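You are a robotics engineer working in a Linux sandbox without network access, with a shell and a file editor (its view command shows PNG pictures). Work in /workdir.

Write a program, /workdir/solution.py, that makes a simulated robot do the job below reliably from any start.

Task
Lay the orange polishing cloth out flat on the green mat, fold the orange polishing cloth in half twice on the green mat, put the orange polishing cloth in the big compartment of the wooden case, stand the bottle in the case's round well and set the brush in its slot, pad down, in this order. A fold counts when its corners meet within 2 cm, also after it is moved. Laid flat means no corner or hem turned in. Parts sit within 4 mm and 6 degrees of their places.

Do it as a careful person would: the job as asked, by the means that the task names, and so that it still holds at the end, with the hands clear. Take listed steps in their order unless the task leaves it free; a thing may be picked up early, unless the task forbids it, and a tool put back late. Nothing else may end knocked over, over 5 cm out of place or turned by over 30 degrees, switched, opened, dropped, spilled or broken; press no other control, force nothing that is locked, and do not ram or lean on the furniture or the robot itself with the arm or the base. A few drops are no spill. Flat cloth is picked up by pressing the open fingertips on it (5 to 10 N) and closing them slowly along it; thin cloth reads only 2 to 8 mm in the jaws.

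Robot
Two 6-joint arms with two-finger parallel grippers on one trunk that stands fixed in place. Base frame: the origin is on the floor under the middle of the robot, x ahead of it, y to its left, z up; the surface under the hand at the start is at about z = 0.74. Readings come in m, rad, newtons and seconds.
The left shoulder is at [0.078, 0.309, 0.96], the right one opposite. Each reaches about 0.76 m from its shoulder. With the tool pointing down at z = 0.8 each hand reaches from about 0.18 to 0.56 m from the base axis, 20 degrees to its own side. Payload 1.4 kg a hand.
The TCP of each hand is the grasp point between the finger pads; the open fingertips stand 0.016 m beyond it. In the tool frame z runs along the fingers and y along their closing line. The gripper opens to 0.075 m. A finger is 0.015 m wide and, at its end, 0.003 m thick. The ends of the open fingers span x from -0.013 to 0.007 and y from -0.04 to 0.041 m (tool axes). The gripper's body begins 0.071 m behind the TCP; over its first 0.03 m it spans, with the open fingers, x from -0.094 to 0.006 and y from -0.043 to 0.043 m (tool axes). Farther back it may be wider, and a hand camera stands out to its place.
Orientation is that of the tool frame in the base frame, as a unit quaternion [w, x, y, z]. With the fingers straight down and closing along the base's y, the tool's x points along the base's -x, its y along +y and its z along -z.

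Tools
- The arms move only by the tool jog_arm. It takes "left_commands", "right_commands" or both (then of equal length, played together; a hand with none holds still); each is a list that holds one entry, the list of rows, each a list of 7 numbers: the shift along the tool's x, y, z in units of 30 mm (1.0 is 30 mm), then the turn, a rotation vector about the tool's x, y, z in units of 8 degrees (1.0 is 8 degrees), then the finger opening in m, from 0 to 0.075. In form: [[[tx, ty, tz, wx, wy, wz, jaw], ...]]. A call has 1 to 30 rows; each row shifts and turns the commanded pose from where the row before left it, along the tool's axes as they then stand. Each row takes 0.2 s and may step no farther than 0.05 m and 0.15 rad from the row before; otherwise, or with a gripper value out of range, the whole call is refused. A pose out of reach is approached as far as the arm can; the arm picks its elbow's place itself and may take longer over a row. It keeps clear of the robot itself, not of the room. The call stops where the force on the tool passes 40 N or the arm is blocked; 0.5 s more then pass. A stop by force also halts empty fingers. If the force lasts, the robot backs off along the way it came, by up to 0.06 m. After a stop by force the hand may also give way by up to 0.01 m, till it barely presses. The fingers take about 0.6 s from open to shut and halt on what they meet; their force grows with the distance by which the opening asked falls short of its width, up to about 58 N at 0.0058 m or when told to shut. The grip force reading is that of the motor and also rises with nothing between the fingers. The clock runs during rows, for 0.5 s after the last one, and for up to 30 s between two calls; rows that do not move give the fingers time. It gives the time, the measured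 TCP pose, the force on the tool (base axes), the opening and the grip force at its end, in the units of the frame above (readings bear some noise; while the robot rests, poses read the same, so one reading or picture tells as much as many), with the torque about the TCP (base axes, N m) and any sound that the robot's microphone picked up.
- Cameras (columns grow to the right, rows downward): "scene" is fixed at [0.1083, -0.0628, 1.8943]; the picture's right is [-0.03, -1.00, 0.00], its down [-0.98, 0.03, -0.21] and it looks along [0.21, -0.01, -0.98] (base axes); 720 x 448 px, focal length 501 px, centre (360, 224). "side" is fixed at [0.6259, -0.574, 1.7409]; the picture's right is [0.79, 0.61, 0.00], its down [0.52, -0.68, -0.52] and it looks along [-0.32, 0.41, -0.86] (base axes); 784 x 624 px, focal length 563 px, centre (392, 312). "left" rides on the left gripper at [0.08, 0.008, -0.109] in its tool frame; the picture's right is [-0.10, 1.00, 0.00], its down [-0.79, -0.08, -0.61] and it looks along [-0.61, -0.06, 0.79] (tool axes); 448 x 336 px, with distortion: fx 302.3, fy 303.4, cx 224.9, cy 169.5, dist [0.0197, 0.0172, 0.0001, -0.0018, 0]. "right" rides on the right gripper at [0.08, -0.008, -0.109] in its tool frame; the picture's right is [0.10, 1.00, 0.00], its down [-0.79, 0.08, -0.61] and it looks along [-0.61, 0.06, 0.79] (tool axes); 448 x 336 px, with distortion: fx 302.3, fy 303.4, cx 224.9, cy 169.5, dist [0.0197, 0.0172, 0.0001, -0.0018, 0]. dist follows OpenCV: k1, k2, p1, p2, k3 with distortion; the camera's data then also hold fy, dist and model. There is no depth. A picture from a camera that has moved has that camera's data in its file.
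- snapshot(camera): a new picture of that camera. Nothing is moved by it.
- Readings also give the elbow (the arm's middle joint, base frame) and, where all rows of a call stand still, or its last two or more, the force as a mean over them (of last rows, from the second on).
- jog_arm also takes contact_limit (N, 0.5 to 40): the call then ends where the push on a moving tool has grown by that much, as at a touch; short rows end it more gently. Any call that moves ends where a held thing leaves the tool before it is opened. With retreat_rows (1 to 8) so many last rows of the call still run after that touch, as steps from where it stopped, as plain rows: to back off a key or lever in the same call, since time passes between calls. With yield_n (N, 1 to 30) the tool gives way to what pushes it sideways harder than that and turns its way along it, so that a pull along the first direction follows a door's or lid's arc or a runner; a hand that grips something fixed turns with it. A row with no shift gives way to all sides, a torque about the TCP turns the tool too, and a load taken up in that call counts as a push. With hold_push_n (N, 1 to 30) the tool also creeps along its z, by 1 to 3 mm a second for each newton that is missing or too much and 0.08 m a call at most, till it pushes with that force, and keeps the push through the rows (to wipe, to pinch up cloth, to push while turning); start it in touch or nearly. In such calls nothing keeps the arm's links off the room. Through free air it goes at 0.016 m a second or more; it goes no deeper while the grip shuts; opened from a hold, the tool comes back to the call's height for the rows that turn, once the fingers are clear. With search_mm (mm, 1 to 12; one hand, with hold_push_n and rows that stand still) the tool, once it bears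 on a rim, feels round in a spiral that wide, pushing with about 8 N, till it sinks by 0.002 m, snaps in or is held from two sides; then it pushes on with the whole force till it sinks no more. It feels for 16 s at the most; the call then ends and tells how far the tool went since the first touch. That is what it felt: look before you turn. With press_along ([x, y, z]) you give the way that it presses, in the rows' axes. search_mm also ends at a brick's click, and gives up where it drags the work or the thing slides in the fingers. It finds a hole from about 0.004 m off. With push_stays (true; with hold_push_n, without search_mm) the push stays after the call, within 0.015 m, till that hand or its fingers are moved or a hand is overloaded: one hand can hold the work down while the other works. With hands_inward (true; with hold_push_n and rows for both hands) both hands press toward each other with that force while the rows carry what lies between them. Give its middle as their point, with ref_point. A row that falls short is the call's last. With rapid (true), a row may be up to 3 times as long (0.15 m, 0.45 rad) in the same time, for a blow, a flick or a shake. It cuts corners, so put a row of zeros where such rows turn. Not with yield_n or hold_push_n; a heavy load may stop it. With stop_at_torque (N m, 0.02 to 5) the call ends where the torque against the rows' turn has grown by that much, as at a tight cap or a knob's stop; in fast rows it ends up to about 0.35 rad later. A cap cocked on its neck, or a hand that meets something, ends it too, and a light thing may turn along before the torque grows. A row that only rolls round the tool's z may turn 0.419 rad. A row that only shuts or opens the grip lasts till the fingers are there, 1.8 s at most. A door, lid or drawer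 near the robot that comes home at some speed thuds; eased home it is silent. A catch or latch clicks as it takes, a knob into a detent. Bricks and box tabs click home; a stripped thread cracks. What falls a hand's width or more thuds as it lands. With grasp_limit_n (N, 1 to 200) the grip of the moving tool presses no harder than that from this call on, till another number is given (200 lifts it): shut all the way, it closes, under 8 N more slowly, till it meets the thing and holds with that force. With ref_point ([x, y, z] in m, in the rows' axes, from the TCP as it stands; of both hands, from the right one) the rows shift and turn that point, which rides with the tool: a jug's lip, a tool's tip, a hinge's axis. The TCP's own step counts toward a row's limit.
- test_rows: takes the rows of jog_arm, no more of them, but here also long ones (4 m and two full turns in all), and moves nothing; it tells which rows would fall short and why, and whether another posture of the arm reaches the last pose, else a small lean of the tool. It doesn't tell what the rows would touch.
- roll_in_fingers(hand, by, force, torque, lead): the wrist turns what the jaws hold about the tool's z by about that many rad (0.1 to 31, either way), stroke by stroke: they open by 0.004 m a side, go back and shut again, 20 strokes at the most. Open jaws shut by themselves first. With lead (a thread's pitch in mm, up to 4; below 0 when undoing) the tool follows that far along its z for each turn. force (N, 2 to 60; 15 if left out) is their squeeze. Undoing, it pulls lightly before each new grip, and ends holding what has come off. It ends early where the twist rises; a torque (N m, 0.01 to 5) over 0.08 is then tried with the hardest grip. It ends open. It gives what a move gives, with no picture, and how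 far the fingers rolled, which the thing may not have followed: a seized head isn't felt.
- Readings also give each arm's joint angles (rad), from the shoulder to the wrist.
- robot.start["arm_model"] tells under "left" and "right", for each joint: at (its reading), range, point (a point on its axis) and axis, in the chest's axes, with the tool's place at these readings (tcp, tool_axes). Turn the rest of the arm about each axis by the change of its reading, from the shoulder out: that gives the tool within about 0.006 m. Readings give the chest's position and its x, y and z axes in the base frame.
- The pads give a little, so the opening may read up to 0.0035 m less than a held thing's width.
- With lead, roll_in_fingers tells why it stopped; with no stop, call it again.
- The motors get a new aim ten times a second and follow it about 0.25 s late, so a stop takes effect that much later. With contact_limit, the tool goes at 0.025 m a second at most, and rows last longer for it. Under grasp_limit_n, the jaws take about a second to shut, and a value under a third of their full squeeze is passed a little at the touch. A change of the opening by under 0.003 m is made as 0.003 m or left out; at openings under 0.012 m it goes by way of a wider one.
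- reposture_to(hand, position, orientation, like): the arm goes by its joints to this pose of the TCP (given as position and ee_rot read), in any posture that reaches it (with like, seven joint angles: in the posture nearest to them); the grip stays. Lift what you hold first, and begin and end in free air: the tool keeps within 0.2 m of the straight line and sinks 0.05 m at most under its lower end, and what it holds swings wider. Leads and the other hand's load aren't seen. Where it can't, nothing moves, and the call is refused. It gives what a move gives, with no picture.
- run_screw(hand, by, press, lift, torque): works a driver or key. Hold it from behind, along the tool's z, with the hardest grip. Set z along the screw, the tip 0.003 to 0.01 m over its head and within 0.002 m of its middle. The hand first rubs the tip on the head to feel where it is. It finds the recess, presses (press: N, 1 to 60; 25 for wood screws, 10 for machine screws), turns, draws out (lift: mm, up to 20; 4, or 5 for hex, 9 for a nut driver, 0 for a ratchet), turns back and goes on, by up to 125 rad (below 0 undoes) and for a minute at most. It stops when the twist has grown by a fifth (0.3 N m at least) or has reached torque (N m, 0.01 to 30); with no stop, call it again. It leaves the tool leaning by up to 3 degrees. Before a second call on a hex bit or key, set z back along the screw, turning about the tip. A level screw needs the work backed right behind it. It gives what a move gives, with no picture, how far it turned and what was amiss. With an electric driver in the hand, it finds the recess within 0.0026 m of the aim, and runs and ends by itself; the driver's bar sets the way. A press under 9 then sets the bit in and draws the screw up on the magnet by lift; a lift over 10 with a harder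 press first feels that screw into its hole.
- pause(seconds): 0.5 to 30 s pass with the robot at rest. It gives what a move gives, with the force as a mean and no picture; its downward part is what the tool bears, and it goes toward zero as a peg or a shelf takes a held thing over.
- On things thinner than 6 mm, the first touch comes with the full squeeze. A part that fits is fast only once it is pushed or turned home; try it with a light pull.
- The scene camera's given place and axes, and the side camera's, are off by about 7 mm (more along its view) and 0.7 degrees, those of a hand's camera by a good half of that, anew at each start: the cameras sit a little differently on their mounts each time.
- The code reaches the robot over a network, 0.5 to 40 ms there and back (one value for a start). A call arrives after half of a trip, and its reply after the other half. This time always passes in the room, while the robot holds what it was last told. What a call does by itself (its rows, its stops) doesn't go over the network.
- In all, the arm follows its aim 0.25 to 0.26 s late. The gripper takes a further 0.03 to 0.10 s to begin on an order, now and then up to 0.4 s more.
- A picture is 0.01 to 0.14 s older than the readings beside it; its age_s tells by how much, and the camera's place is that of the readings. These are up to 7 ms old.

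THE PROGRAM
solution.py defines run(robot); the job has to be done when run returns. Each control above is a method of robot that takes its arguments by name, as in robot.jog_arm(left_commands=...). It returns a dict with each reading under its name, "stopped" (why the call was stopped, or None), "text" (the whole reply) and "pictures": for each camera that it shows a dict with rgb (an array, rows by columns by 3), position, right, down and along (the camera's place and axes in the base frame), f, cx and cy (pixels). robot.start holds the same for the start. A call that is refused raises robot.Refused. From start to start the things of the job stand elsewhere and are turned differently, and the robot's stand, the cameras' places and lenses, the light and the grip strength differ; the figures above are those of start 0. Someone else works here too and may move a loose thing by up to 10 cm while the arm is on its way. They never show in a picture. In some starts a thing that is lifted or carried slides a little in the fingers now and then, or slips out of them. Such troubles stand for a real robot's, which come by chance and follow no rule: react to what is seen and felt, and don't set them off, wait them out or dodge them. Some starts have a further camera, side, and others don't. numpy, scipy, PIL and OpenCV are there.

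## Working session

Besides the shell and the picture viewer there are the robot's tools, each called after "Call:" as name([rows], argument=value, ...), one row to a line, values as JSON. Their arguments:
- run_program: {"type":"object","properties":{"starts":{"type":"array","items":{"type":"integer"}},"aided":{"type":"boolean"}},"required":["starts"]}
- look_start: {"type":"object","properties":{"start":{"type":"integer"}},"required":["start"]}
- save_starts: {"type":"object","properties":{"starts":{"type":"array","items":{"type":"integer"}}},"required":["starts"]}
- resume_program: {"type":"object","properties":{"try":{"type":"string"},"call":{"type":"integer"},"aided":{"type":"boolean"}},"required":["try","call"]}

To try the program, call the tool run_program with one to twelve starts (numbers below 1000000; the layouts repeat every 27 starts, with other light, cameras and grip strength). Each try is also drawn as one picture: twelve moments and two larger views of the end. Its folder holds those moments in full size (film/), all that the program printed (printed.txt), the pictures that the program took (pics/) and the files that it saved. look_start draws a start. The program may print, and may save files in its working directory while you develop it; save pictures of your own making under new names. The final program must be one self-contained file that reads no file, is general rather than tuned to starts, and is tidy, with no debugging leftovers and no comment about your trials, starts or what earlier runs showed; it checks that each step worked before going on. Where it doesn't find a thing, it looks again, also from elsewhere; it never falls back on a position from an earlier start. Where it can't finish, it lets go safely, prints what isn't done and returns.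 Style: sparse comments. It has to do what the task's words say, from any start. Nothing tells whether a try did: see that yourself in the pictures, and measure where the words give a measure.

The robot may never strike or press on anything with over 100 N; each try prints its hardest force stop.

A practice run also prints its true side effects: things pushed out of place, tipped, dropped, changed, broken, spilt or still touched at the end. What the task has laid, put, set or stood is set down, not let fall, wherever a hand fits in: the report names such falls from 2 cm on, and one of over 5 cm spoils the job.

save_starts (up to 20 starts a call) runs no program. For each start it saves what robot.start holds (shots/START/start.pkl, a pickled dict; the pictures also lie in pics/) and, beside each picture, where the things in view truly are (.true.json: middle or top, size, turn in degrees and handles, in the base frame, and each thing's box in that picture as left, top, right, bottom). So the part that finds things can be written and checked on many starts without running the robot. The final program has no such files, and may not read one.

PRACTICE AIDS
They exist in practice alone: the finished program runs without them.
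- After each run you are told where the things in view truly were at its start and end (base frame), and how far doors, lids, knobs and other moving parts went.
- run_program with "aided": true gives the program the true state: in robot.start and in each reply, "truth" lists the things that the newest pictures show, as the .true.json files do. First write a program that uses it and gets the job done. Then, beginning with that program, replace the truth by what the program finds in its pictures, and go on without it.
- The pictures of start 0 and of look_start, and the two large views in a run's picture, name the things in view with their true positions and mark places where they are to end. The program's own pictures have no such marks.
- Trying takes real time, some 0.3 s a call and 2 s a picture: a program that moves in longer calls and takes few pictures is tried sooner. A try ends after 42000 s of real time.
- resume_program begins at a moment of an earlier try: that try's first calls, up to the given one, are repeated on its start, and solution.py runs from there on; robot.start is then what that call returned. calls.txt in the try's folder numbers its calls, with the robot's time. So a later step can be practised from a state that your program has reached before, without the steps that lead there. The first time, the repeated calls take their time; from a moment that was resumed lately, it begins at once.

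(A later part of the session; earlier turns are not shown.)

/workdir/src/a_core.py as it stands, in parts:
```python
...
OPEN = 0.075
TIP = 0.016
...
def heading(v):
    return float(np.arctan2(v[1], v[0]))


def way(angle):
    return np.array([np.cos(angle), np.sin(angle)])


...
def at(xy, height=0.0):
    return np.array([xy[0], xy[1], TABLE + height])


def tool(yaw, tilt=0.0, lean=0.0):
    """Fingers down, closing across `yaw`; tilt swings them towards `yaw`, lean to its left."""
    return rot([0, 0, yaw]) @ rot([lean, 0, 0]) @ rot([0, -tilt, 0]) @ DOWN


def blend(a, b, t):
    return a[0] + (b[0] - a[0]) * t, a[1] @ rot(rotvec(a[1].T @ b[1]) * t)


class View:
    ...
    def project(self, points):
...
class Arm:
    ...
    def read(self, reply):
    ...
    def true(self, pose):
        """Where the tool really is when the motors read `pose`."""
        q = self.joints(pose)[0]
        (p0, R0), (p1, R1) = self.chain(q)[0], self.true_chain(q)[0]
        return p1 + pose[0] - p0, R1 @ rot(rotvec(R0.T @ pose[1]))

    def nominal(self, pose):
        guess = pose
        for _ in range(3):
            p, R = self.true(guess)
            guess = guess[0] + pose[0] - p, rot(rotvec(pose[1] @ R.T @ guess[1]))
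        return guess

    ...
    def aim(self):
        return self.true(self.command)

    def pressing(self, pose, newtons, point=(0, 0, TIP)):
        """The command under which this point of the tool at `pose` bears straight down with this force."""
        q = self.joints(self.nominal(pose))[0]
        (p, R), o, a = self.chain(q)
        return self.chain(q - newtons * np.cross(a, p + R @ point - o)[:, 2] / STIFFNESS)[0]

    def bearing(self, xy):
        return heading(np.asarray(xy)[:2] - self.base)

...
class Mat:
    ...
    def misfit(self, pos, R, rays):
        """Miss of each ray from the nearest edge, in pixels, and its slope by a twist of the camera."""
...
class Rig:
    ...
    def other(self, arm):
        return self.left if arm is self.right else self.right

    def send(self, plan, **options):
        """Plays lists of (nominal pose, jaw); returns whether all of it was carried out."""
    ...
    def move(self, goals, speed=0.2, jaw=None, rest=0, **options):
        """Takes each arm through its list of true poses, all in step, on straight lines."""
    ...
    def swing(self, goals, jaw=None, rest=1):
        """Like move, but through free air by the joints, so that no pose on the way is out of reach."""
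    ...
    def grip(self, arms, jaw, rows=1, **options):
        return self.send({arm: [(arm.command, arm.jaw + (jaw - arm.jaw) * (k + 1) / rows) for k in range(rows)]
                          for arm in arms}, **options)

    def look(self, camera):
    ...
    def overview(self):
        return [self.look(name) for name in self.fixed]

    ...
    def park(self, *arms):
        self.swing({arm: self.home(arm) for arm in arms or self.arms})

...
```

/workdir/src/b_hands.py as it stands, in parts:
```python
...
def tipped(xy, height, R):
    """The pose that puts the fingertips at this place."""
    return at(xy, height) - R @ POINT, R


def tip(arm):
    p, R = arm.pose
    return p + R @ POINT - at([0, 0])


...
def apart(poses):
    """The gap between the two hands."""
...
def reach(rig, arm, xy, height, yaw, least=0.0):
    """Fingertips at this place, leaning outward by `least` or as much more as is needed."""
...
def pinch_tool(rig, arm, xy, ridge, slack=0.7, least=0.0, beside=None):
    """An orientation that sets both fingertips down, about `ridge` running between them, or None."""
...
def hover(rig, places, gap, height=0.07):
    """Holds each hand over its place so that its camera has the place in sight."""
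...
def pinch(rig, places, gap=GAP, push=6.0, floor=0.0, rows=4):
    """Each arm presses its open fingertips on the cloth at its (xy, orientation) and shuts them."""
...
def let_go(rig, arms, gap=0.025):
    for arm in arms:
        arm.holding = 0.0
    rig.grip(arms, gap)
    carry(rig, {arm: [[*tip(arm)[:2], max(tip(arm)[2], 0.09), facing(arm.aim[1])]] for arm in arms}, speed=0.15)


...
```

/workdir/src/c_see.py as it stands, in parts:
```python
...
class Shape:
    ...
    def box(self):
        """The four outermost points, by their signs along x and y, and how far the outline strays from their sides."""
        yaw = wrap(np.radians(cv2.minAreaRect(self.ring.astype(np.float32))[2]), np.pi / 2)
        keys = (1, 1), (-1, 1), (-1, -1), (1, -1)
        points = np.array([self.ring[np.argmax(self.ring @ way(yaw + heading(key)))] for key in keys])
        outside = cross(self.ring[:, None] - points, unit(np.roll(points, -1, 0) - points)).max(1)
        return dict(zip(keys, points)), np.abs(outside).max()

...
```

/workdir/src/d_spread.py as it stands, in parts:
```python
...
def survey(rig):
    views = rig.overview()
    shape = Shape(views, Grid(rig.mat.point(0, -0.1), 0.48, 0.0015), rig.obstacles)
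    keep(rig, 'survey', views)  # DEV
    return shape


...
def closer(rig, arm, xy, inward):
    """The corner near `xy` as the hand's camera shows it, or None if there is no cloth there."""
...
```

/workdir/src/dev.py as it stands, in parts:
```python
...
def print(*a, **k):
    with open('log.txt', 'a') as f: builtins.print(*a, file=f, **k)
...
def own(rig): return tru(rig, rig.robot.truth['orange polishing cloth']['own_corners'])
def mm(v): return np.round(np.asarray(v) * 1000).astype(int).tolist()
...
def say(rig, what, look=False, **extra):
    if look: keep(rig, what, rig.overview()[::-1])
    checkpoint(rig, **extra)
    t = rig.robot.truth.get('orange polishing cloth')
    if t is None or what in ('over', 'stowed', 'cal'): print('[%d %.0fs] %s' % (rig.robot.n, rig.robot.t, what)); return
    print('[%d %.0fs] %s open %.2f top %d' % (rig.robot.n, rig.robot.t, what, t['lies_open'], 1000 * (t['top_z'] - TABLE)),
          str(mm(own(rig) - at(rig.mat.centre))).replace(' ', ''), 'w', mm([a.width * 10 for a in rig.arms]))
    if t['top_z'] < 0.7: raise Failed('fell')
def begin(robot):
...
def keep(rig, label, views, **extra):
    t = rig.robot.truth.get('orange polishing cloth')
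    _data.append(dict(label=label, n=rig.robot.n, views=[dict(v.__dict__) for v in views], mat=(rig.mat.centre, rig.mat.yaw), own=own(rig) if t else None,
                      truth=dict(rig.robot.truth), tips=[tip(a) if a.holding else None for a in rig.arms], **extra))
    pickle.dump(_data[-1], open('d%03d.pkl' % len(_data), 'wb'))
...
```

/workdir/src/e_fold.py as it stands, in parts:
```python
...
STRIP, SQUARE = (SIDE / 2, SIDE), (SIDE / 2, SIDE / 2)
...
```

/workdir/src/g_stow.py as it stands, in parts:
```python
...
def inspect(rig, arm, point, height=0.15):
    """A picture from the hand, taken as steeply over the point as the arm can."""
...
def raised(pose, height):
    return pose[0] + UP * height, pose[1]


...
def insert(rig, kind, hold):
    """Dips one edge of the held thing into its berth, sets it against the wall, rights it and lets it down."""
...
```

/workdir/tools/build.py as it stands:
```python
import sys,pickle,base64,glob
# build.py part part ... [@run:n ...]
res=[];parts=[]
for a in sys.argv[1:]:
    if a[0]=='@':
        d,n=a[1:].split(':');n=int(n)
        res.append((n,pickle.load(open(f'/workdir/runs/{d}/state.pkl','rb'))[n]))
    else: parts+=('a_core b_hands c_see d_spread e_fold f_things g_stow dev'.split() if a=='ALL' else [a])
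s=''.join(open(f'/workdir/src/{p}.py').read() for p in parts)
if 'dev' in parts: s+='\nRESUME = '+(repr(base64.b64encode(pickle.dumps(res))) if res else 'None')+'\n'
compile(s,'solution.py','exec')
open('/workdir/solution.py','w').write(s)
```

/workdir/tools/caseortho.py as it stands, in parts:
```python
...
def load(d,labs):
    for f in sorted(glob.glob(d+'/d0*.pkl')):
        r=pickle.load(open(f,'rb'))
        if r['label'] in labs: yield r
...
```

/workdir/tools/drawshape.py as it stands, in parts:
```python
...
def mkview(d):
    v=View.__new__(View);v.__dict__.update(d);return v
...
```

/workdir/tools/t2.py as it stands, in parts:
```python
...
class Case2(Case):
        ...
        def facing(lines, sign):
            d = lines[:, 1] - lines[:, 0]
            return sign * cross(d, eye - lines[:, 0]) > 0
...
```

View /workdir/start0/pics/000_side.png

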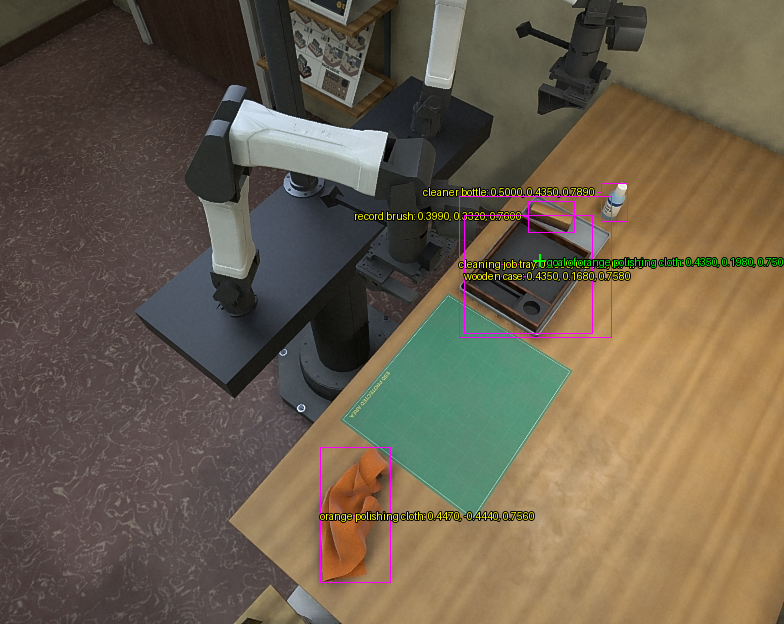

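```bash
cd /workdir && ls runs | tail -30; cat runs/041_start8/log.txt | cut -c1-220; D=1 H=0.15 C=4 V=0,2 python3 tools/cl.py gripped,mid,down,TWICE 330 runs/041_start8; python3 -c "
import json;d=json.load(open('shots/0/pics/000_scene.true.json'));print(json.dumps(d)[:3000])"
```

```text
031_start6
032_start0
032_start1
032_start21
032_start26
032_start34
032_start4
032_start5
032_start6
033_start1
034_start8
035_start8
036_start8
037_start8
038_start0
038_start1
038_start11
038_start12
038_start14
038_start17
038_start2
038_start21
038_start5
038_start9
039_start8
040_start8
041_start8
042_start17
043_start14
044_start8
[165 271s] START open 0.51 top 12 [[37,162,1],[38,157,3],[31,-96,1],[35,-94,1]] w [295, 304]
  margin 0.55 True
   toe 19 0 F [-0.1  0.2  1.3]
   w 22 tip [-8, 31, 10]
[173 279s] gripped open 0.47 top 19 [[37,162,1],[37,158,3],[19,-87,1],[17,-85,1]] w [295, 22]
[176 282s] mid open 0.29 top 103 [[36,164,1],[36,160,3],[23,5,94],[21,5,80]] w [295, 22]
[179 283s] down open 0.25 top 35 [[36,166,1],[33,166,3],[34,114,34],[35,110,19]] w [295, 22]
   tip [-22, 139, 18]
[180 285s] open open 0.25 top 28 [[36,166,1],[33,165,2],[44,130,27],[42,120,28]] w [295, 245]
   ! 181 right hand out of reach, approached as far as the arm can: row 4 (row 4: the arm can't take that pose from this posture; short by 0.017 m and 0.0 rad)
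[187 298s] TWICE open 0.29 top 20 [[36,166,1],[33,165,1],[48,181,6],[51,172,11]] w [295, 245]
{"time_s": 0.0, "things": [{"name": "orange polishing cloth", "centre": [0.447, -0.444, 0.756], "corners": [[0.484, -0.562, 0.755], [0.53, -0.51, 0.741], [0.454, -0.349, 0.745], [0.411, -0.342, 0.741]], "top_z": 0.791, "own_corners": [[0.411, -0.342, 0.741], [0.452, -0.416, 0.741], [0.53, -0.51, 0.741], [0.487, -0.414, 0.741]], "lies_open": 0.26, "box": [469, 155, 559, 209]}, {"name": "green mat", "top": [0.475, -0.155, 0.74], "size": [0.36, 0.3], "yaw": -90.0}, {"name": "big compartment of the wooden case", "top": [0.435, 0.198, 0.75], "size": [0.166, 0.166], "yaw": -90.0}, {"name": "cleaner bottle", "centre": [0.5, 0.435, 0.789], "size": [0.034, 0.034, 0.098], "yaw": -43.0, "tilt": 0, "foot_top_z": [0.74, 0.838], "box": [122, 163, 151, 188]}, {"name": "record brush", "centre": [0.399, 0.332, 0.76], "size": [0.03, 0.096, 0.03], "yaw": -81.0, "tilt": 0, "foot_top_z": [0.745, 0.775], "box": [173, 196, 194, 240]}, {"name": "cleaning job tray", "centre": [0.435, 0.21, 0.747], "size": [0.335, 0.195, 0.014], "yaw": -90.0, "tilt": 0, "foot_top_z": [0.74, 0.754], "box": [164, 160, 309, 246]}, {"name": "wooden case", "centre": [0.435, 0.168, 0.758], "size": [0.236, 0.176, 0.026], "yaw": -90.0, "tilt": 0, "foot_top_z": [0.745, 0.771], "box": [201, 162, 306, 240]}]}
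```

View /workdir/view/t.png

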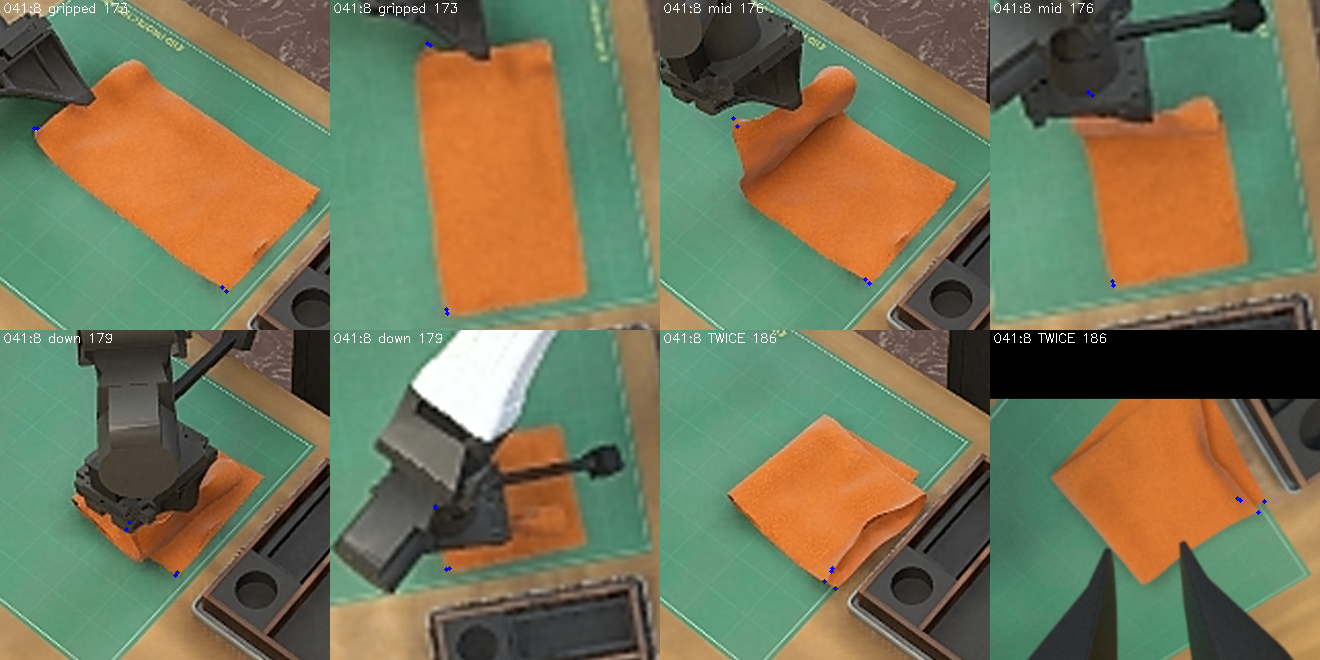

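```bash
cd /workdir && cat > src/exp27.py <<'EOF'
def blade(xy, height, ahead, lean, gap, side, tilt=0.0):
    R = tool(ahead - side * np.pi / 2, tilt, side * lean)
    toe = np.array([0.003, -side * (gap / 2 + 0.003), TIP])
    return (at(xy, height) - R @ toe, R), toe
def press_row(arm, xy, ahead, lean, gap, side, push):
    pose, toe = blade(xy, 0, ahead, lean, gap, side)
    return arm.pressing(pose, push, toe), gap
def shot(rig, arm, label): keep(rig, label, [rig.look(arm)])
def edge_pinch(rig, arm, xy, ahead, side, g0=0.06, push=6, stack=0.004, label='e'):
    d = way(ahead)
    lean = lambda g: np.arcsin(min(stack / (g + 0.003), 0.4))
    A = lambda g: xy + (g0 - 0.012 - g) * d
    rig.swing({arm: blade(A(g0), 0.05, ahead, lean(g0), g0, side)[0]}, jaw=g0)
    rig.move({arm: blade(A(g0), 0.006, ahead, lean(g0), g0, side)[0]}, speed=0.1)
    rig.send({arm: [press_row(arm, A(g0), ahead, lean(g0), g0, side, f) for f in (0, push / 2, push, push)]})
    for gs in np.array_split(np.arange(g0 - 0.004, 0.011, -0.004), 2):
        rig.send({arm: [press_row(arm, A(g), ahead, lean(g), g, side, push) for g in gs]})
        print('   g', mm(arm.width), 'F', arm.force); shot(rig, arm, label)
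    rig.send({arm: [(press_row(arm, A(0.006), ahead, 0.4, 0.003, side, push)[0], 0)] * 2})
    shot(rig, arm, label)
def pin(rig, arm, xy, push=4):
    R = reach(rig, arm, xy, 0.01, arm.bearing(xy), 0.6)[1]
    rig.swing({arm: tipped(xy, 0.06, R)}, jaw=0)
    rig.move({arm: tipped(xy, 0.009, R)}, speed=0.1)
    rig.send({arm: [(arm.pressing(tipped(xy, 0.003, R), push), 0)] * 2})
def unpin(rig, arm):
    rig.move({arm: raised(arm.pose, 0.05)}, speed=0.1); rig.park(arm)
def hook(rig, arm, xy, ahead, side, depth, lean, gap, pinat, push=2.0, label='h'):
    d = way(ahead); other = rig.other(arm)
    pin(rig, other, xy + pinat * d)
    rig.swing({arm: blade(xy - 0.015 * d, 0.05, ahead, lean, gap, side)[0]}, jaw=gap)
    rig.move({arm: blade(xy - 0.012 * d, 0.005, ahead, lean, gap, side)[0]}, speed=0.1)
    rig.send({arm: [press_row(arm, xy + s * d, ahead, lean, gap, side, push) for s in np.r_[-0.012, np.arange(-0.012, depth, 0.005), depth]]})
    print('   F', arm.force, 'apart', mm(apart({a: a.aim for a in rig.arms}))); shot(rig, arm, label)
    rig.send({arm: [press_row(arm, xy + depth * d, ahead, lean, g, side, push) for g in np.arange(gap - 0.005, 0.013, -0.005)]})
    shot(rig, arm, label)
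    rig.send({arm: [(press_row(arm, xy + depth * d, ahead, lean, 0.008, side, push)[0], 0)] * 2})
    shot(rig, arm, label)
    unpin(rig, other)
def test(rig, arm, xy, d, label):
    p, R = arm.pose; t = tip(arm)
    print('   w', mm(arm.width * 10), 'tip', mm((t[:2] - xy) @ d), mm(t[2]))
    rig.move({arm: tipped(t[:2] + 0.01 * d, 0.06, R)}, speed=0.1, rest=1)
    shot(rig, arm, label); keep(rig, label, [rig.look('side')]); say(rig, 'LIFT ' + label)
    rig.move({arm: [tipped(t[:2] - 0.005 * d, 0.03, R), tipped(t[:2] - 0.01 * d, 0.012, R)]}, speed=0.1)
    rig.grip([arm], 0.025, 2)
    rig.move({arm: [tipped(xy - 0.03 * d, 0.014, R), tipped(xy - 0.035 * d, 0.07, R)]}, speed=0.1)
    rig.park(); say(rig, 'back')
def end_of(rig, arm):
    centre, yaw, m = survey(rig).misfit(STRIP)
    d = -arm.sign * way(yaw + np.pi / 2)
    c, _ = survey(rig).box()
    return (c[1, arm.sign] + c[-1, arm.sign]) / 2, d
def main(robot):
    rig = begin(robot)
    global LIMIT
    LIMIT = 3000
    arm = rig.right; side = -arm.sign
    rig.park()
    for name, f in (('e1', lambda xy, a: edge_pinch(rig, arm, xy, a, side, 0.06, 6, 0.0045, 'e1')),
                    ('h1', lambda xy, a: hook(rig, arm, xy, a, side, 0.035, 0.9, 0.045, 0.09, 2, 'h1')),
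                    ('e2', lambda xy, a: edge_pinch(rig, arm, xy, a, side, 0.07, 10, 0.0035, 'e2')),
                    ('h2', lambda xy, a: hook(rig, arm, xy, a, side, 0.035, 0.5, 0.05, 0.11, 2, 'h2'))):
        xy, d = end_of(rig, arm)
        f(xy, heading(d))
        test(rig, arm, xy, d, name)
EOF
python3 tools/build.py ALL exp27 @036_start8:163; cat tools/raw.py
```

```text
import sys,glob,pickle,os,numpy as np,cv2
# raw.py run labels(comma) cols W [first last] : hand pictures, cropped round the fingers
d,labs,cols,W=sys.argv[1],sys.argv[2].split(','),int(sys.argv[3]),int(sys.argv[4])
ims=[]
for f in sorted(glob.glob(d+'/d0*.pkl')+glob.glob(d+'/d1*.pkl')):
    r=pickle.load(open(f,'rb'))
    if r['label'] in labs:
        im=r['views'][0]['rgb']
        if os.environ.get('CROP','1')=='1' and im.shape[0]==336: im=im[40:250,105:345]
        im=cv2.resize(im,(W,int(W*im.shape[0]/im.shape[1])),interpolation=cv2.INTER_CUBIC)[...,::-1].copy()
        cv2.putText(im,'%s %d'%(r['label'],r['n']),(3,12),0,0.4,(255,255,255),1)
        ims.append(im)
if len(sys.argv)>5: ims=ims[int(sys.argv[5]):int(sys.argv[6])]
while len(ims)%cols: ims.append(np.zeros_like(ims[0]))
cv2.imwrite('/workdir/view/t.png',np.vstack([np.hstack(ims[i:i+cols]) for i in range(0,len(ims),cols)]))
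```

Call:
resume_program(try="036_start8", call=163, aided=true)

```text
start 8: the program ran to its end; ended at 377 s after 90 calls; force stops 0; side effects: none; picture: runs/045_start8/film.png
truly, at the start (base frame, m): orange polishing cloth middle [0.462, -0.385, 0.754], its own corners [[0.44, -0.281, 0.741], [0.469, -0.356, 0.741], [0.56, -0.476, 0.741], [0.374, -0.395, 0.741]], 35% lying open; green mat top [0.425, -0.055, 0.74], turned -90.0 degrees; big compartment of the wooden case top [0.385, 0.298, 0.75], turned -90.0 degrees; cleaner bottle middle [0.453, 0.543, 0.789], turned -13.0 degrees; record brush middle [0.349, 0.432, 0.76], turned -81.0 degrees; cleaning job tray middle [0.385, 0.31, 0.747], turned -90.0 degrees; wooden case middle [0.385, 0.268, 0.758], turned -90.0 degrees
truly, at the end (base frame, m): orange polishing cloth middle [0.405, -0.053, 0.744], its own corners [[0.446, 0.076, 0.741], [0.453, 0.059, 0.742], [0.461, -0.112, 0.741], [0.475, -0.118, 0.74]], 43% lying open; green mat top [0.425, -0.055, 0.74], turned -90.0 degrees; big compartment of the wooden case top [0.385, 0.298, 0.75], turned -90.0 degrees; cleaner bottle middle [0.453, 0.543, 0.789], turned -13.0 degrees; record brush middle [0.349, 0.432, 0.76], turned -81.0 degrees; cleaning job tray middle [0.385, 0.31, 0.747], turned -90.0 degrees; wooden case middle [0.385, 0.268, 0.758], turned -90.0 degrees; channel one fader middle [0.384, -0.697, 0.789], slid to 0.0 (shut 0.0, open 0.07); channel two fader middle [0.381, -0.728, 0.789], slid to 0.008 (shut 0.0, open 0.07); channel three fader middle [0.366, -0.755, 0.789], slid to 0.004 (shut 0.0, open 0.07); channel four fader middle [0.351, -0.781, 0.789], slid to 0.0 (shut 0.0, open 0.07);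 channel five fader middle [0.347, -0.812, 0.789], slid to 0.008 (shut 0.0, open 0.07)
truly, parts that move: channel one fader slides from 0 (shut) to 70 (open) mm: 0 at the start, 0 to 0 on the way, 0 at the end; channel two fader slides from 0 (shut) to 70 (open) mm: 8 at the start, 8 to 8 on the way, 8 at the end; channel three fader slides from 0 (shut) to 70 (open) mm: 4 at the start, 4 to 4 on the way, 4 at the end; channel four fader slides from 0 (shut) to 70 (open) mm: 0 at the start, 0 to 0 on the way, 0 at the end; channel five fader slides from 0 (shut) to 70 (open) mm: 8 at the start, 8 to 8 on the way, 8 at the end
```

```bash
cd /workdir; cat runs/045_start8/log.txt | cut -c1-200; python3 - <<'EOF'
import re
s=open('/workdir/tools/raw.py').read()
s=s.replace("        im=cv2.resize(","""        if im.shape[0]>336:
            import sys; sys.path.insert(0,'/workdir/tools')
            from drawshape import mkview
            u=mkview(r['views'][0]).project(np.array(r['truth']['orange polishing cloth']['centre'])[None])[0].astype(int)
            im=np.pad(im,((100,100),(100,100),(0,0)))[u[1]+100-70:u[1]+100+70,u[0]+100-80:u[0]+100+80]
        im=cv2.resize(""")
open('/workdir/tools/raw.py','w').write(s)
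EOF
python3 tools/raw.py runs/045_start8 e1,h1,e2,h2 5 280
```

```text
   g 37 F [-0.9 -1.8  6.1]
   ! stopped 174 stopped in row 6 (right hand): the held thing left the tool; the commanded pose is now the measured one
   g 10 F [ 0.1 -6.   9.2]
   w 22 tip 38 0
[181 286s] LIFT e1 open 0.46 top 70 [[36,154,1],[38,147,3],[11,-76,53],[34,-69,1]] w [295, 22]
[185 292s] back open 0.48 top 18 [[36,154,1],[38,147,3],[30,-88,1],[38,-69,1]] w [295, 251]
   F [ 0.2 -3.9  3.3] apart 48
   w 15 tip 44 6
[205 315s] LIFT h1 open 0.44 top 71 [[36,154,1],[38,147,3],[18,-51,53],[30,-61,1]] w [0, 15]
[209 322s] back open 0.47 top 18 [[36,154,1],[38,147,3],[21,-73,1],[34,-62,1]] w [0, 248]
   g 40 F [-1.8 -3.2 10.3]
   g 13 F [ 0.2 -3.3 10.6]
   w 34 tip 42 0
[225 334s] LIFT e2 open 0.34 top 81 [[27,132,1],[33,113,2],[20,-42,57],[31,-37,47]] w [0, 34]
[229 341s] back open 0.43 top 25 [[23,129,1],[30,111,2],[29,-98,1],[39,-86,1]] w [0, 254]
   F [-0.1 -3.   3.4] apart 42
   w 31 tip 49 7
[249 365s] LIFT h2 open 0.36 top 77 [[22,129,1],[28,111,2],[28,-44,50],[35,-44,47]] w [0, 31]
[253 376s] back open 0.43 top 26 [[21,131,1],[28,114,2],[36,-57,1],[50,-63,0]] w [0, 251]
```

View /workdir/view/t.png

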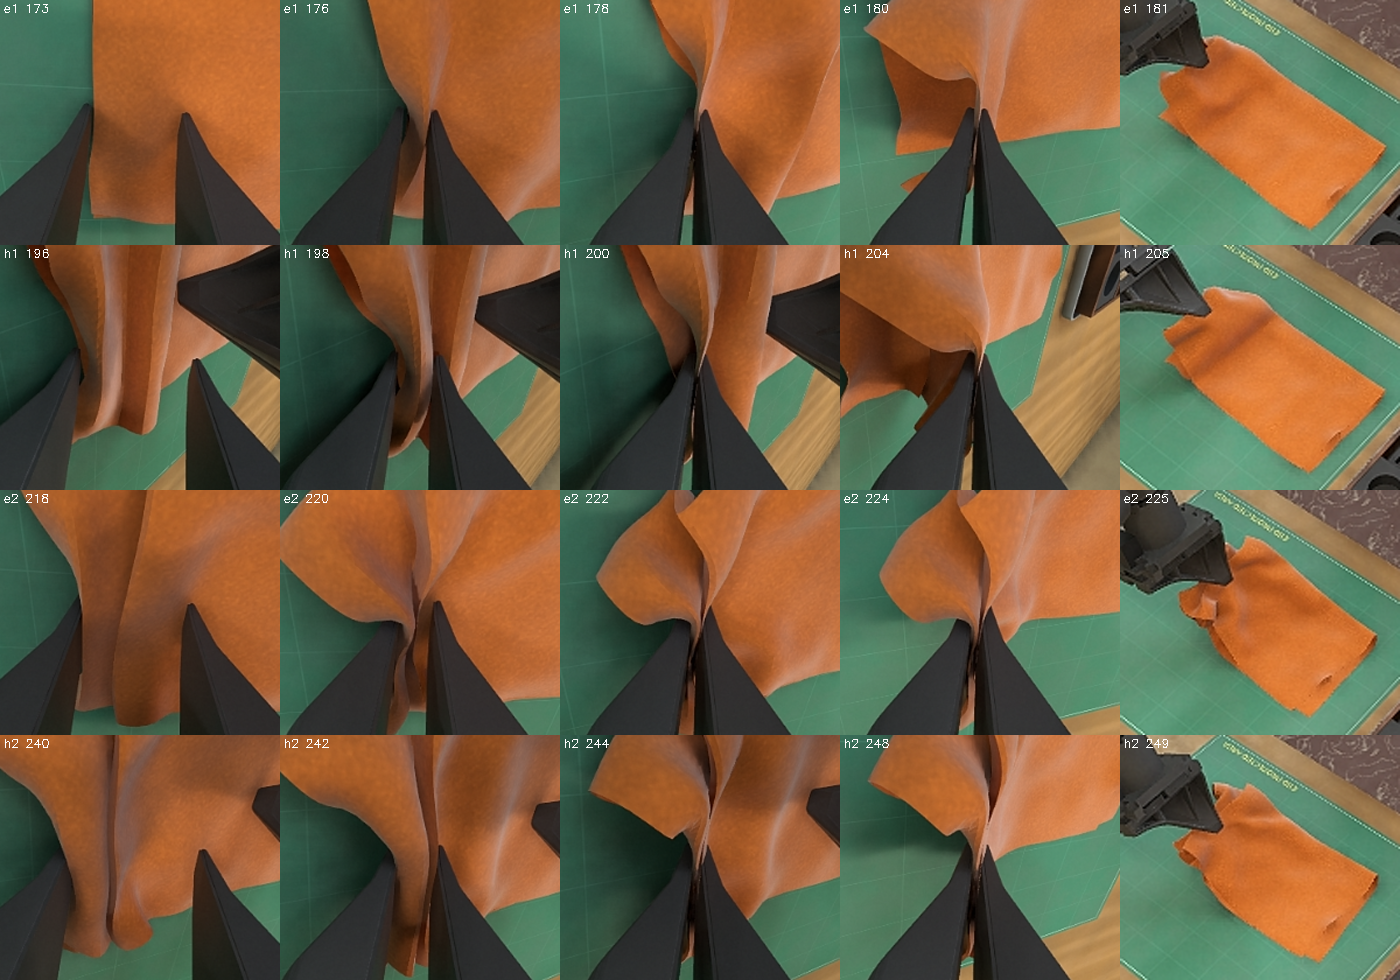

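```bash
cd /workdir && cat > src/exp28.py <<'EOF'
def closeups(rig, what):
    rig.park(); views = rig.overview()[::-1]
    c = at(rig.robot.truth['orange polishing cloth']['centre'])
    arm = rig.left if c[1] > -0.04 else rig.right
    keep(rig, what, views + [inspect(rig, arm, c, 0.16)])
    rig.park(); say(rig, what)
def blade(xy, height, ahead, lean, gap, side, tilt=0.0):
    R = tool(ahead - side * np.pi / 2, tilt, side * lean)
    toe = np.array([-0.003, -side * (gap / 2 + 0.003), TIP])
    return at(xy, height) - R @ toe, R
def shot(rig, arm, label): keep(rig, label, [rig.look(arm)])
def main(robot):
    rig = begin(robot)
    global LIMIT
    LIMIT = 3000
    arm, aid = rig.right, rig.left; side = -arm.sign
    rig.park()
    shape = survey(rig)
    centre, yaw, _ = shape.misfit(STRIP)
    u, d = way(yaw), way(yaw + np.pi / 2)
    P = lambda a, b: centre + (a - 0.0625) * u + (b - 0.125) * d
    spot = P(0.006, 0.032)
    R = pinch_tool(rig, aid, spot, yaw + np.pi / 2, 0.3, 0.55)
    print('lifter', facing(R), np.arccos(-R[2, 2]))
    hover(rig, {aid: (spot, R)}, 0.04); shot(rig, aid, 's')
    print(pinch(rig, {aid: (spot, R)}, 0.04, 5)); shot(rig, aid, 's')
    rig.move({aid: tipped(P(-0.005, 0.032), 0.036, R)}, speed=0.1); shot(rig, aid, 's')
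    lean, gap = 0.8, 0.055
    B = lambda a, b, h, g=gap: blade(P(a, b), h, heading(d), lean, g, side)
    rig.swing({arm: B(0.022, -0.02, 0.05)}, jaw=gap)
    rig.move({arm: B(0.022, -0.015, 0.002)}, speed=0.1); shot(rig, arm, 's')
    rig.move({arm: B(0.022, 0.028, 0.001)}, speed=0.06); shot(rig, arm, 's')
    print('apart', mm(apart({a: a.aim for a in rig.arms})), arm.force)
    say(rig, 'under', True)
    rig.move({arm: B(0.058, 0.028, 0.001)}, speed=0.06); shot(rig, arm, 's')
    rig.send({arm: [(arm.nominal(B(0.058, 0.028, 0.002, g)), g) for g in (0.04, 0.025, 0.01)] + [(arm.nominal(B(0.058, 0.028, 0.003, 0.004)), 0)] * 2}); shot(rig, arm, 's')
    rig.move({aid: tipped(P(0.0, 0.032), 0.014, R)}, speed=0.1)
    let_go(rig, [aid], 0.03); rig.park(aid); shot(rig, arm, 's')
    say(rig, 'gripped', True)
    R0 = arm.aim[1]; centre = centre + (tip(arm)[:2] - centre) @ u * u
    end = centre + 0.098 * d
    R1 = reach(rig, arm, end, 0.012, yaw)[1]
    path = [(-0.085, 0.035, 0.1), (-0.05, 0.065, 0.4), (0, 0.085, 0.8), (0.055, 0.06, 1), (0.085, 0.03, 1), (0.098, 0.014, 1)]
    poses = [tipped(centre + s * d, h, blend((0, R0), (0, R1), t)[1]) for s, h, t in path]
    rig.move({arm: poses[:3]}, speed=0.15); shot(rig, arm, 's'); say(rig, 'mid', True)
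    rig.move({arm: poses[3:]}, speed=0.12); shot(rig, arm, 's'); say(rig, 'down', True)
    rig.grip([arm], 0.025, 3); say(rig, 'open')
    rig.move({arm: [tipped(end + s * d, h, R1) for s, h in ((0.04, 0.012), (0.05, 0.06))]}, speed=0.1)
    closeups(rig, 'TWICE')
EOF
python3 tools/build.py ALL exp28 @036_start8:163
```

```text
(no output)
```

Call:
resume_program(try="036_start8", call=163, aided=true)

```text
start 8: the program ran to its end; ended at 317 s after 46 calls; force stops 0; side effects: none; picture: runs/046_start8/film.png
truly, at the start (base frame, m): orange polishing cloth middle [0.462, -0.385, 0.754], its own corners [[0.44, -0.281, 0.741], [0.469, -0.356, 0.741], [0.56, -0.476, 0.741], [0.374, -0.395, 0.741]], 35% lying open; green mat top [0.425, -0.055, 0.74], turned -90.0 degrees; big compartment of the wooden case top [0.385, 0.298, 0.75], turned -90.0 degrees; cleaner bottle middle [0.453, 0.543, 0.789], turned -13.0 degrees; record brush middle [0.349, 0.432, 0.76], turned -81.0 degrees; cleaning job tray middle [0.385, 0.31, 0.747], turned -90.0 degrees; wooden case middle [0.385, 0.268, 0.758], turned -90.0 degrees
truly, at the end (base frame, m): orange polishing cloth middle [0.384, 0.038, 0.746], its own corners [[0.455, 0.089, 0.741], [0.456, 0.071, 0.742], [0.411, 0.121, 0.751], [0.436, 0.091, 0.742]], 29% lying open; green mat top [0.425, -0.055, 0.74], turned -90.0 degrees; big compartment of the wooden case top [0.385, 0.298, 0.75], turned -90.0 degrees; cleaner bottle middle [0.453, 0.543, 0.789], turned -13.0 degrees; record brush middle [0.349, 0.432, 0.76], turned -81.0 degrees; cleaning job tray middle [0.385, 0.31, 0.747], turned -90.0 degrees; wooden case middle [0.385, 0.268, 0.758], turned -90.0 degrees; channel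 one fader middle [0.384, -0.697, 0.789], slid to 0.0 (shut 0.0, open 0.07); channel two fader middle [0.381, -0.728, 0.789], slid to 0.008 (shut 0.0, open 0.07); channel three fader middle [0.366, -0.755, 0.789], slid to 0.004 (shut 0.0, open 0.07); channel four fader middle [0.351, -0.781, 0.789], slid to 0.0 (shut 0.0, open 0.07); channel five fader middle [0.347, -0.812, 0.789], slid to 0.008 (shut 0.0, open 0.07)
truly, parts that move: channel one fader slides from 0 (shut) to 70 (open) mm: 0 at the start, 0 to 0 on the way, 0 at the end; channel two fader slides from 0 (shut) to 70 (open) mm: 8 at the start, 8 to 8 on the way, 8 at the end; channel three fader slides from 0 (shut) to 70 (open) mm: 4 at the start, 4 to 4 on the way, 4 at the end; channel four fader slides from 0 (shut) to 70 (open) mm: 0 at the start, 0 to 0 on the way, 0 at the end; channel five fader slides from 0 (shut) to 70 (open) mm: 8 at the start, 8 to 8 on the way, 8 at the end
```

```bash
cd /workdir; R=$(ls -d runs/* | tail -1); echo $R; cat $R/log.txt | cut -c1-200; python3 tools/raw.py $R s,under,gripped,mid,down,TWICE 5 280
```

```text
runs/046_start8
lifter -1.5855170096925797 0.55
True
apart 0 [ -0.1 -10.3   2.6]
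[182 288s] under open 0.45 top 47 [[29,146,1],[31,128,2],[-31,-97,2],[-1,-95,3]] w [19, 542]
[193 299s] gripped open 0.45 top 26 [[29,144,1],[30,126,2],[-11,-55,2],[10,-60,15]] w [298, 19]
[197 301s] mid open 0.33 top 105 [[29,144,1],[30,126,2],[-9,33,80],[10,42,93]] w [298, 19]
[201 303s] down open 0.25 top 58 [[29,144,1],[31,126,3],[-5,127,12],[15,136,25]] w [298, 19]
[202 305s] open open 0.28 top 35 [[30,144,1],[31,126,3],[-14,174,12],[12,143,2]] w [298, 248]
   ! 203 right hand out of reach, approached as far as the arm can: row 4 (row 4: the arm can't take that pose from this posture; short by 0.009 m and 0.0 rad)
[209 317s] TWICE open 0.29 top 26 [[30,144,1],[31,126,2],[-14,176,11],[11,146,2]] w [298, 248]
```

View /workdir/view/t.png

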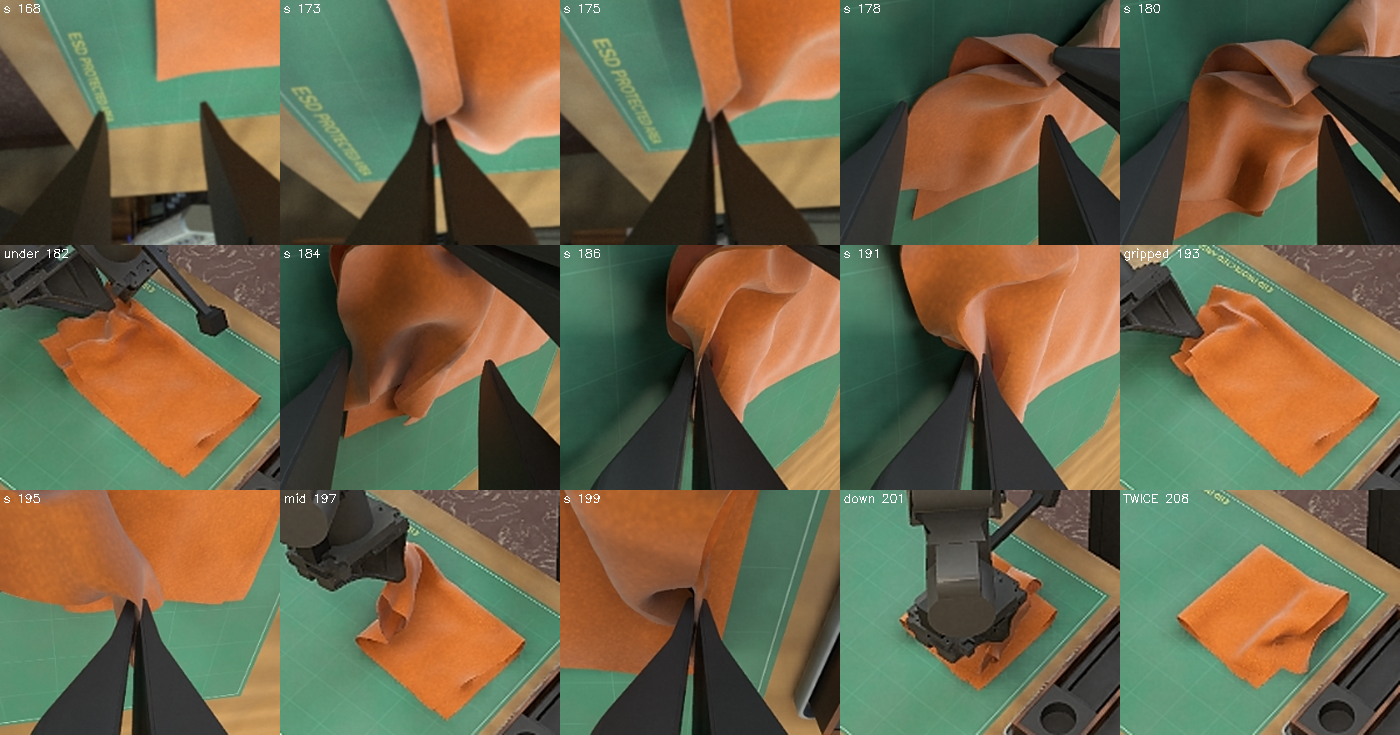

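```bash
cd /workdir && cat src/exp25.py | sed -n 1,45p; cut -c1-170 runs/040_start8/log.txt | head -50; cut -c1-170 runs/044_start8/log.txt | tail -14; python3 tools/raw.py runs/044_start8 tunnel,scoop,gripped 5 280
```

```text
def blade(xy, height, ahead, lean, gap, side):
    R = tool(ahead - side * np.pi / 2, 0, side * lean)
    toe = np.array([-0.003, -side * (gap / 2 + 0.003), TIP])
    return (at(xy, height) - R @ toe, R), toe
def scoop(rig, arm, xy, ahead, lean, gap, side, push, depth):
    d = way(ahead)
    pose = lambda s, h: blade(xy + s * d, h, ahead, lean, gap, side)[0]
    toe = blade(xy, 0, ahead, lean, gap, side)[1]
    print('  margin', arm.margin(pose(-0.015, 0)), arm.margin(pose(depth, 0)), clear(rig, pose(0, 0)))
    rig.swing({arm: pose(-0.015, 0.04)}, jaw=gap)
    rig.move({arm: pose(-0.015, 0.005)}, speed=0.1)
    rig.send({arm: [(arm.pressing(pose(-0.015, 0), push, toe), gap)] * 2})
    P0 = own(rig)
    for a, b in ((-0.015, 0.005), (0.005, depth / 2 + 0.003), (depth / 2 + 0.003, depth)):
        rig.send({arm: [(arm.pressing(pose(s, 0), push, toe), gap) for s in np.linspace(a, b, 5)[1:]]})
        p, R = arm.pose
        print('   s', mm(b), 'toe', mm((p + R @ toe - at(xy)) @ np.r_[d, 0]), mm((p + R @ toe)[2] - TABLE), 'F', arm.force, mm((own(rig) - P0)[:, :2]))
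        keep(rig, 'scoop', [rig.look(arm)])
    rig.grip([arm], 0, 3)
    print('   w', mm(arm.width * 10))
    keep(rig, 'scoop', [rig.look(arm)])
    rig.grip([arm], gap, 2)
    rig.move({arm: [pose(-0.01, 0.004), pose(-0.03, 0.05)]}, speed=0.1)
    say(rig, 'after')
def main(robot):
    rig = begin(robot)
    global LIMIT
    LIMIT = 3000
    arm = rig.right
    def end(x):
        P = own(rig); return (P[2, :2] + P[3, :2]) / 2 + [x, 0]
    scoop(rig, arm, end(-0.06), np.pi / 2, 1.0, 0.03, 1, 3, 0.03)
    c = end(-0.05) + [0, 0.12]
    R = tool(-1.3, 0.6)
    rig.swing({rig.left: tipped(c, 0.05, R)}, jaw=0)
    rig.move({rig.left: tipped(c, 0.006, R)}, speed=0.1)
    rig.send({rig.left: [(rig.left.pressing(tipped(c, 0, R), 6), 0)] * 2})
    scoop(rig, arm, end(-0.06), np.pi / 2, 1.0, 0.03, 1, 3, 0.03)
    scoop(rig, arm, end(-0.03), np.pi / 2, 1.1, 0.03, 1, 10, 0.03)
    scoop(rig, arm, end(-0.105), np.pi / 2, 1.0, 0.03, 1, 5, 0.03)
  margin 0.527897939729419 0.5436098656472755 True
   s 5 toe -9 -1 F [ 0.7 -6.7  6.1] [[0, 0], [0, 0], [0, 0], [0, 0]]
   s 18 toe 2 -1 F [  0.  -11.4   9.7] [[0, 0], [0, 0], [1, 3], [0, 1]]
   s 30 toe 14 -1 F [ 1.  -7.   5.8] [[0, 0], [-1, 0], [0, 6], [-2, 4]]
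   w 31
[176 294s] after open 0.49 top 17 [[37,162,1],[37,157,3],[21,-91,6],[14,-86,1]] w [295, 298]
  margin 0.5357965057359714 0.5473376309742363 True
   s 5 toe -8 -1 F [ 0.3 -4.9  2.1] [[0, 0], [0, 0], [0, 0], [0, 0]]
   s 18 toe 3 -1 F [ 0.1 -4.3  3. ] [[0, 0], [0, 0], [0, 0], [0, 0]]
   s 30 toe 18 -1 F [ 1.6 -1.3  0.1] [[0, 0], [0, 0], [-1, 1], [0, 0]]
   w 37
[192 316s] after open 0.48 top 16 [[37,161,1],[37,157,3],[14,-89,2],[9,-88,1]] w [0, 298]
  margin 0.4365548368476545 0.44330883524374254 True
   s 5 toe -19 -3 F [ -1.7 -12.5  13.4] [[0, 0], [0, 0], [0, 0], [0, 0]]
   s 18 toe -13 -3 F [ -2.1 -14.9  14.8] [[0, 0], [0, 0], [0, 0], [0, 0]]
   s 30 toe -3 -3 F [ -0.7 -14.5  15.1] [[0, 0], [0, 0], [0, 0], [0, 0]]
   ! stopped 202 stopped in row 3 (right hand): the force on the tool passed its limit at 40 N (the readings are from after the stop); the commanded pose is now the measu
   w 0
[205 327s] after open 0.49 top 17 [[37,161,1],[37,157,3],[17,-92,11],[12,-88,1]] w [0, 298]
  margin 0.5358181288720041 0.5500289061859029 True
   s 5 toe -13 -1 F [ -1.1 -11.6  11.3] [[0, 0], [0, 0], [0, 0], [0, 0]]
   s 18 toe -1 -2 F [ -2.2 -13.6  14.4] [[0, 0], [0, 0], [0, 0], [0, 0]]
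   s 30 toe 11 -1 F [ -0.3 -10.2  11.1] [[0, 0], [0, 0], [0, 0], [0, 0]]
   w 25
[218 348s] after open 0.49 top 17 [[38,161,1],[38,156,3],[11,-92,9],[7,-89,1]] w [0, 301]
   bite [29, -5]
   convey [0.8 0.6]
[193 308s] dragged open 0.52 top 71 [[67,167,1],[-9,200,41],[3,-40,2],[-7,-73,2]] w [19, 304]
   goal [-64, -49] -0.35336792635510206
   convey [0.55 0.2  0.   0.   0.04]
[196 311s] down2 open 0.36 top 29 [[82,86,1],[-20,-8,26],[3,-40,2],[-8,-73,2]] w [19, 304]
[197 313s] open2 open 0.37 top 29 [[82,86,1],[-15,1,21],[3,-40,2],[-8,-73,2]] w [198, 304]
   convey [0.12 0.16]
[204 325s] TWICE open 0.34 top 28 [[77,23,3],[-27,-61,22],[1,-44,2],[-8,-74,3]] w [198, 304]
   square misfit 39
   toe [4, 9, 3] [-0.1 -0.6  0.2]
   toe [-5, -19, 1] [-2.7  1.1  0.8]
   apart 71
EXC <run_path>.Failed: pack []
```

View /workdir/view/t.png

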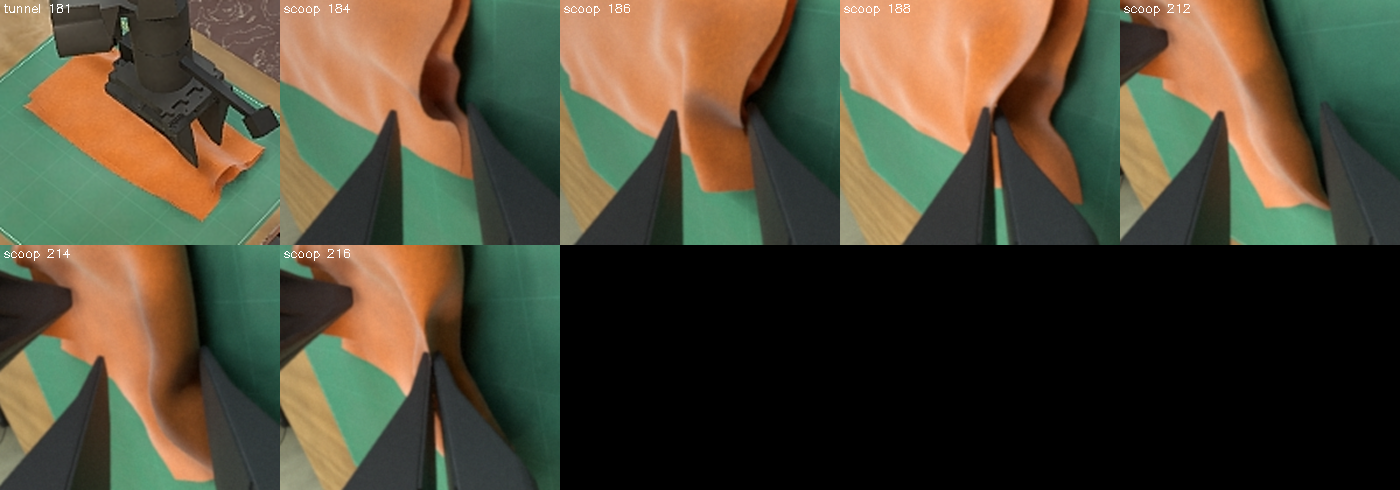

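```bash
cd /workdir && cat > src/exp29.py <<'EOF'
def shot(rig, arm, label): keep(rig, label, [rig.look(arm)])
def outside(rig, arm, key, s, push, label):
    rig.park()
    shape = survey(rig); c, _ = shape.box(); _, yaw, _ = shape.misfit(STRIP)
    xy, inward = c[key], way(yaw + heading(key) + np.pi)
    gap = min(OPEN, 2 * s + 0.03)
    R = pinch_tool(rig, arm, xy + s * inward, heading(inward), 0.1)
    hover(rig, {arm: (xy, R)}, gap)
    xy = closer(rig, arm, xy, inward)[0]
    spot = xy + s * inward
    print(label, 'miss', mm(own(rig)[:, :2] - xy), 'tilt %.2f' % np.arccos(-R[2, 2]))
    rig.move({arm: [tipped(spot, h, R) for h in (0.03, 0.008)]}, speed=0.12, jaw=gap)
    rig.send({arm: [(arm.pressing(tipped(spot, 0, R), f), gap) for f in np.linspace(0, push, 4)]}); shot(rig, arm, 'o')
    rig.grip([arm], 0.018, 5); shot(rig, arm, 'o')
    rig.grip([arm], 0, 2); shot(rig, arm, 'o')
    rig.move({arm: tipped(spot + 0.005 * inward, 0.045, R)}, speed=0.1); shot(rig, arm, 'o'); keep(rig, 'o', [rig.look('side')])
    say(rig, 'LIFT ' + label)
    rig.move({arm: [tipped(spot - 0.005 * inward, 0.02, R), tipped(spot - 0.005 * inward, 0.006, R)]}, speed=0.1)
    rig.grip([arm], gap, 2); rig.move({arm: tipped(spot, 0.07, R)}); say(rig, 'back')
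def main(robot):
    rig = begin(robot)
    global LIMIT
    LIMIT = 3000
    outside(rig, rig.right, (1, -1), 0.02, 5, 'a')
    outside(rig, rig.left, (1, 1), 0.02, 5, 'b')
    outside(rig, rig.right, (-1, -1), 0.02, 5, 'c')
    outside(rig, rig.right, (1, -1), 0.015, 8, 'd')
    outside(rig, rig.right, (1, 1), 0.015, 8, 'e')
EOF
python3 tools/build.py ALL exp29 @036_start8:163
```

```text
(no output)
```

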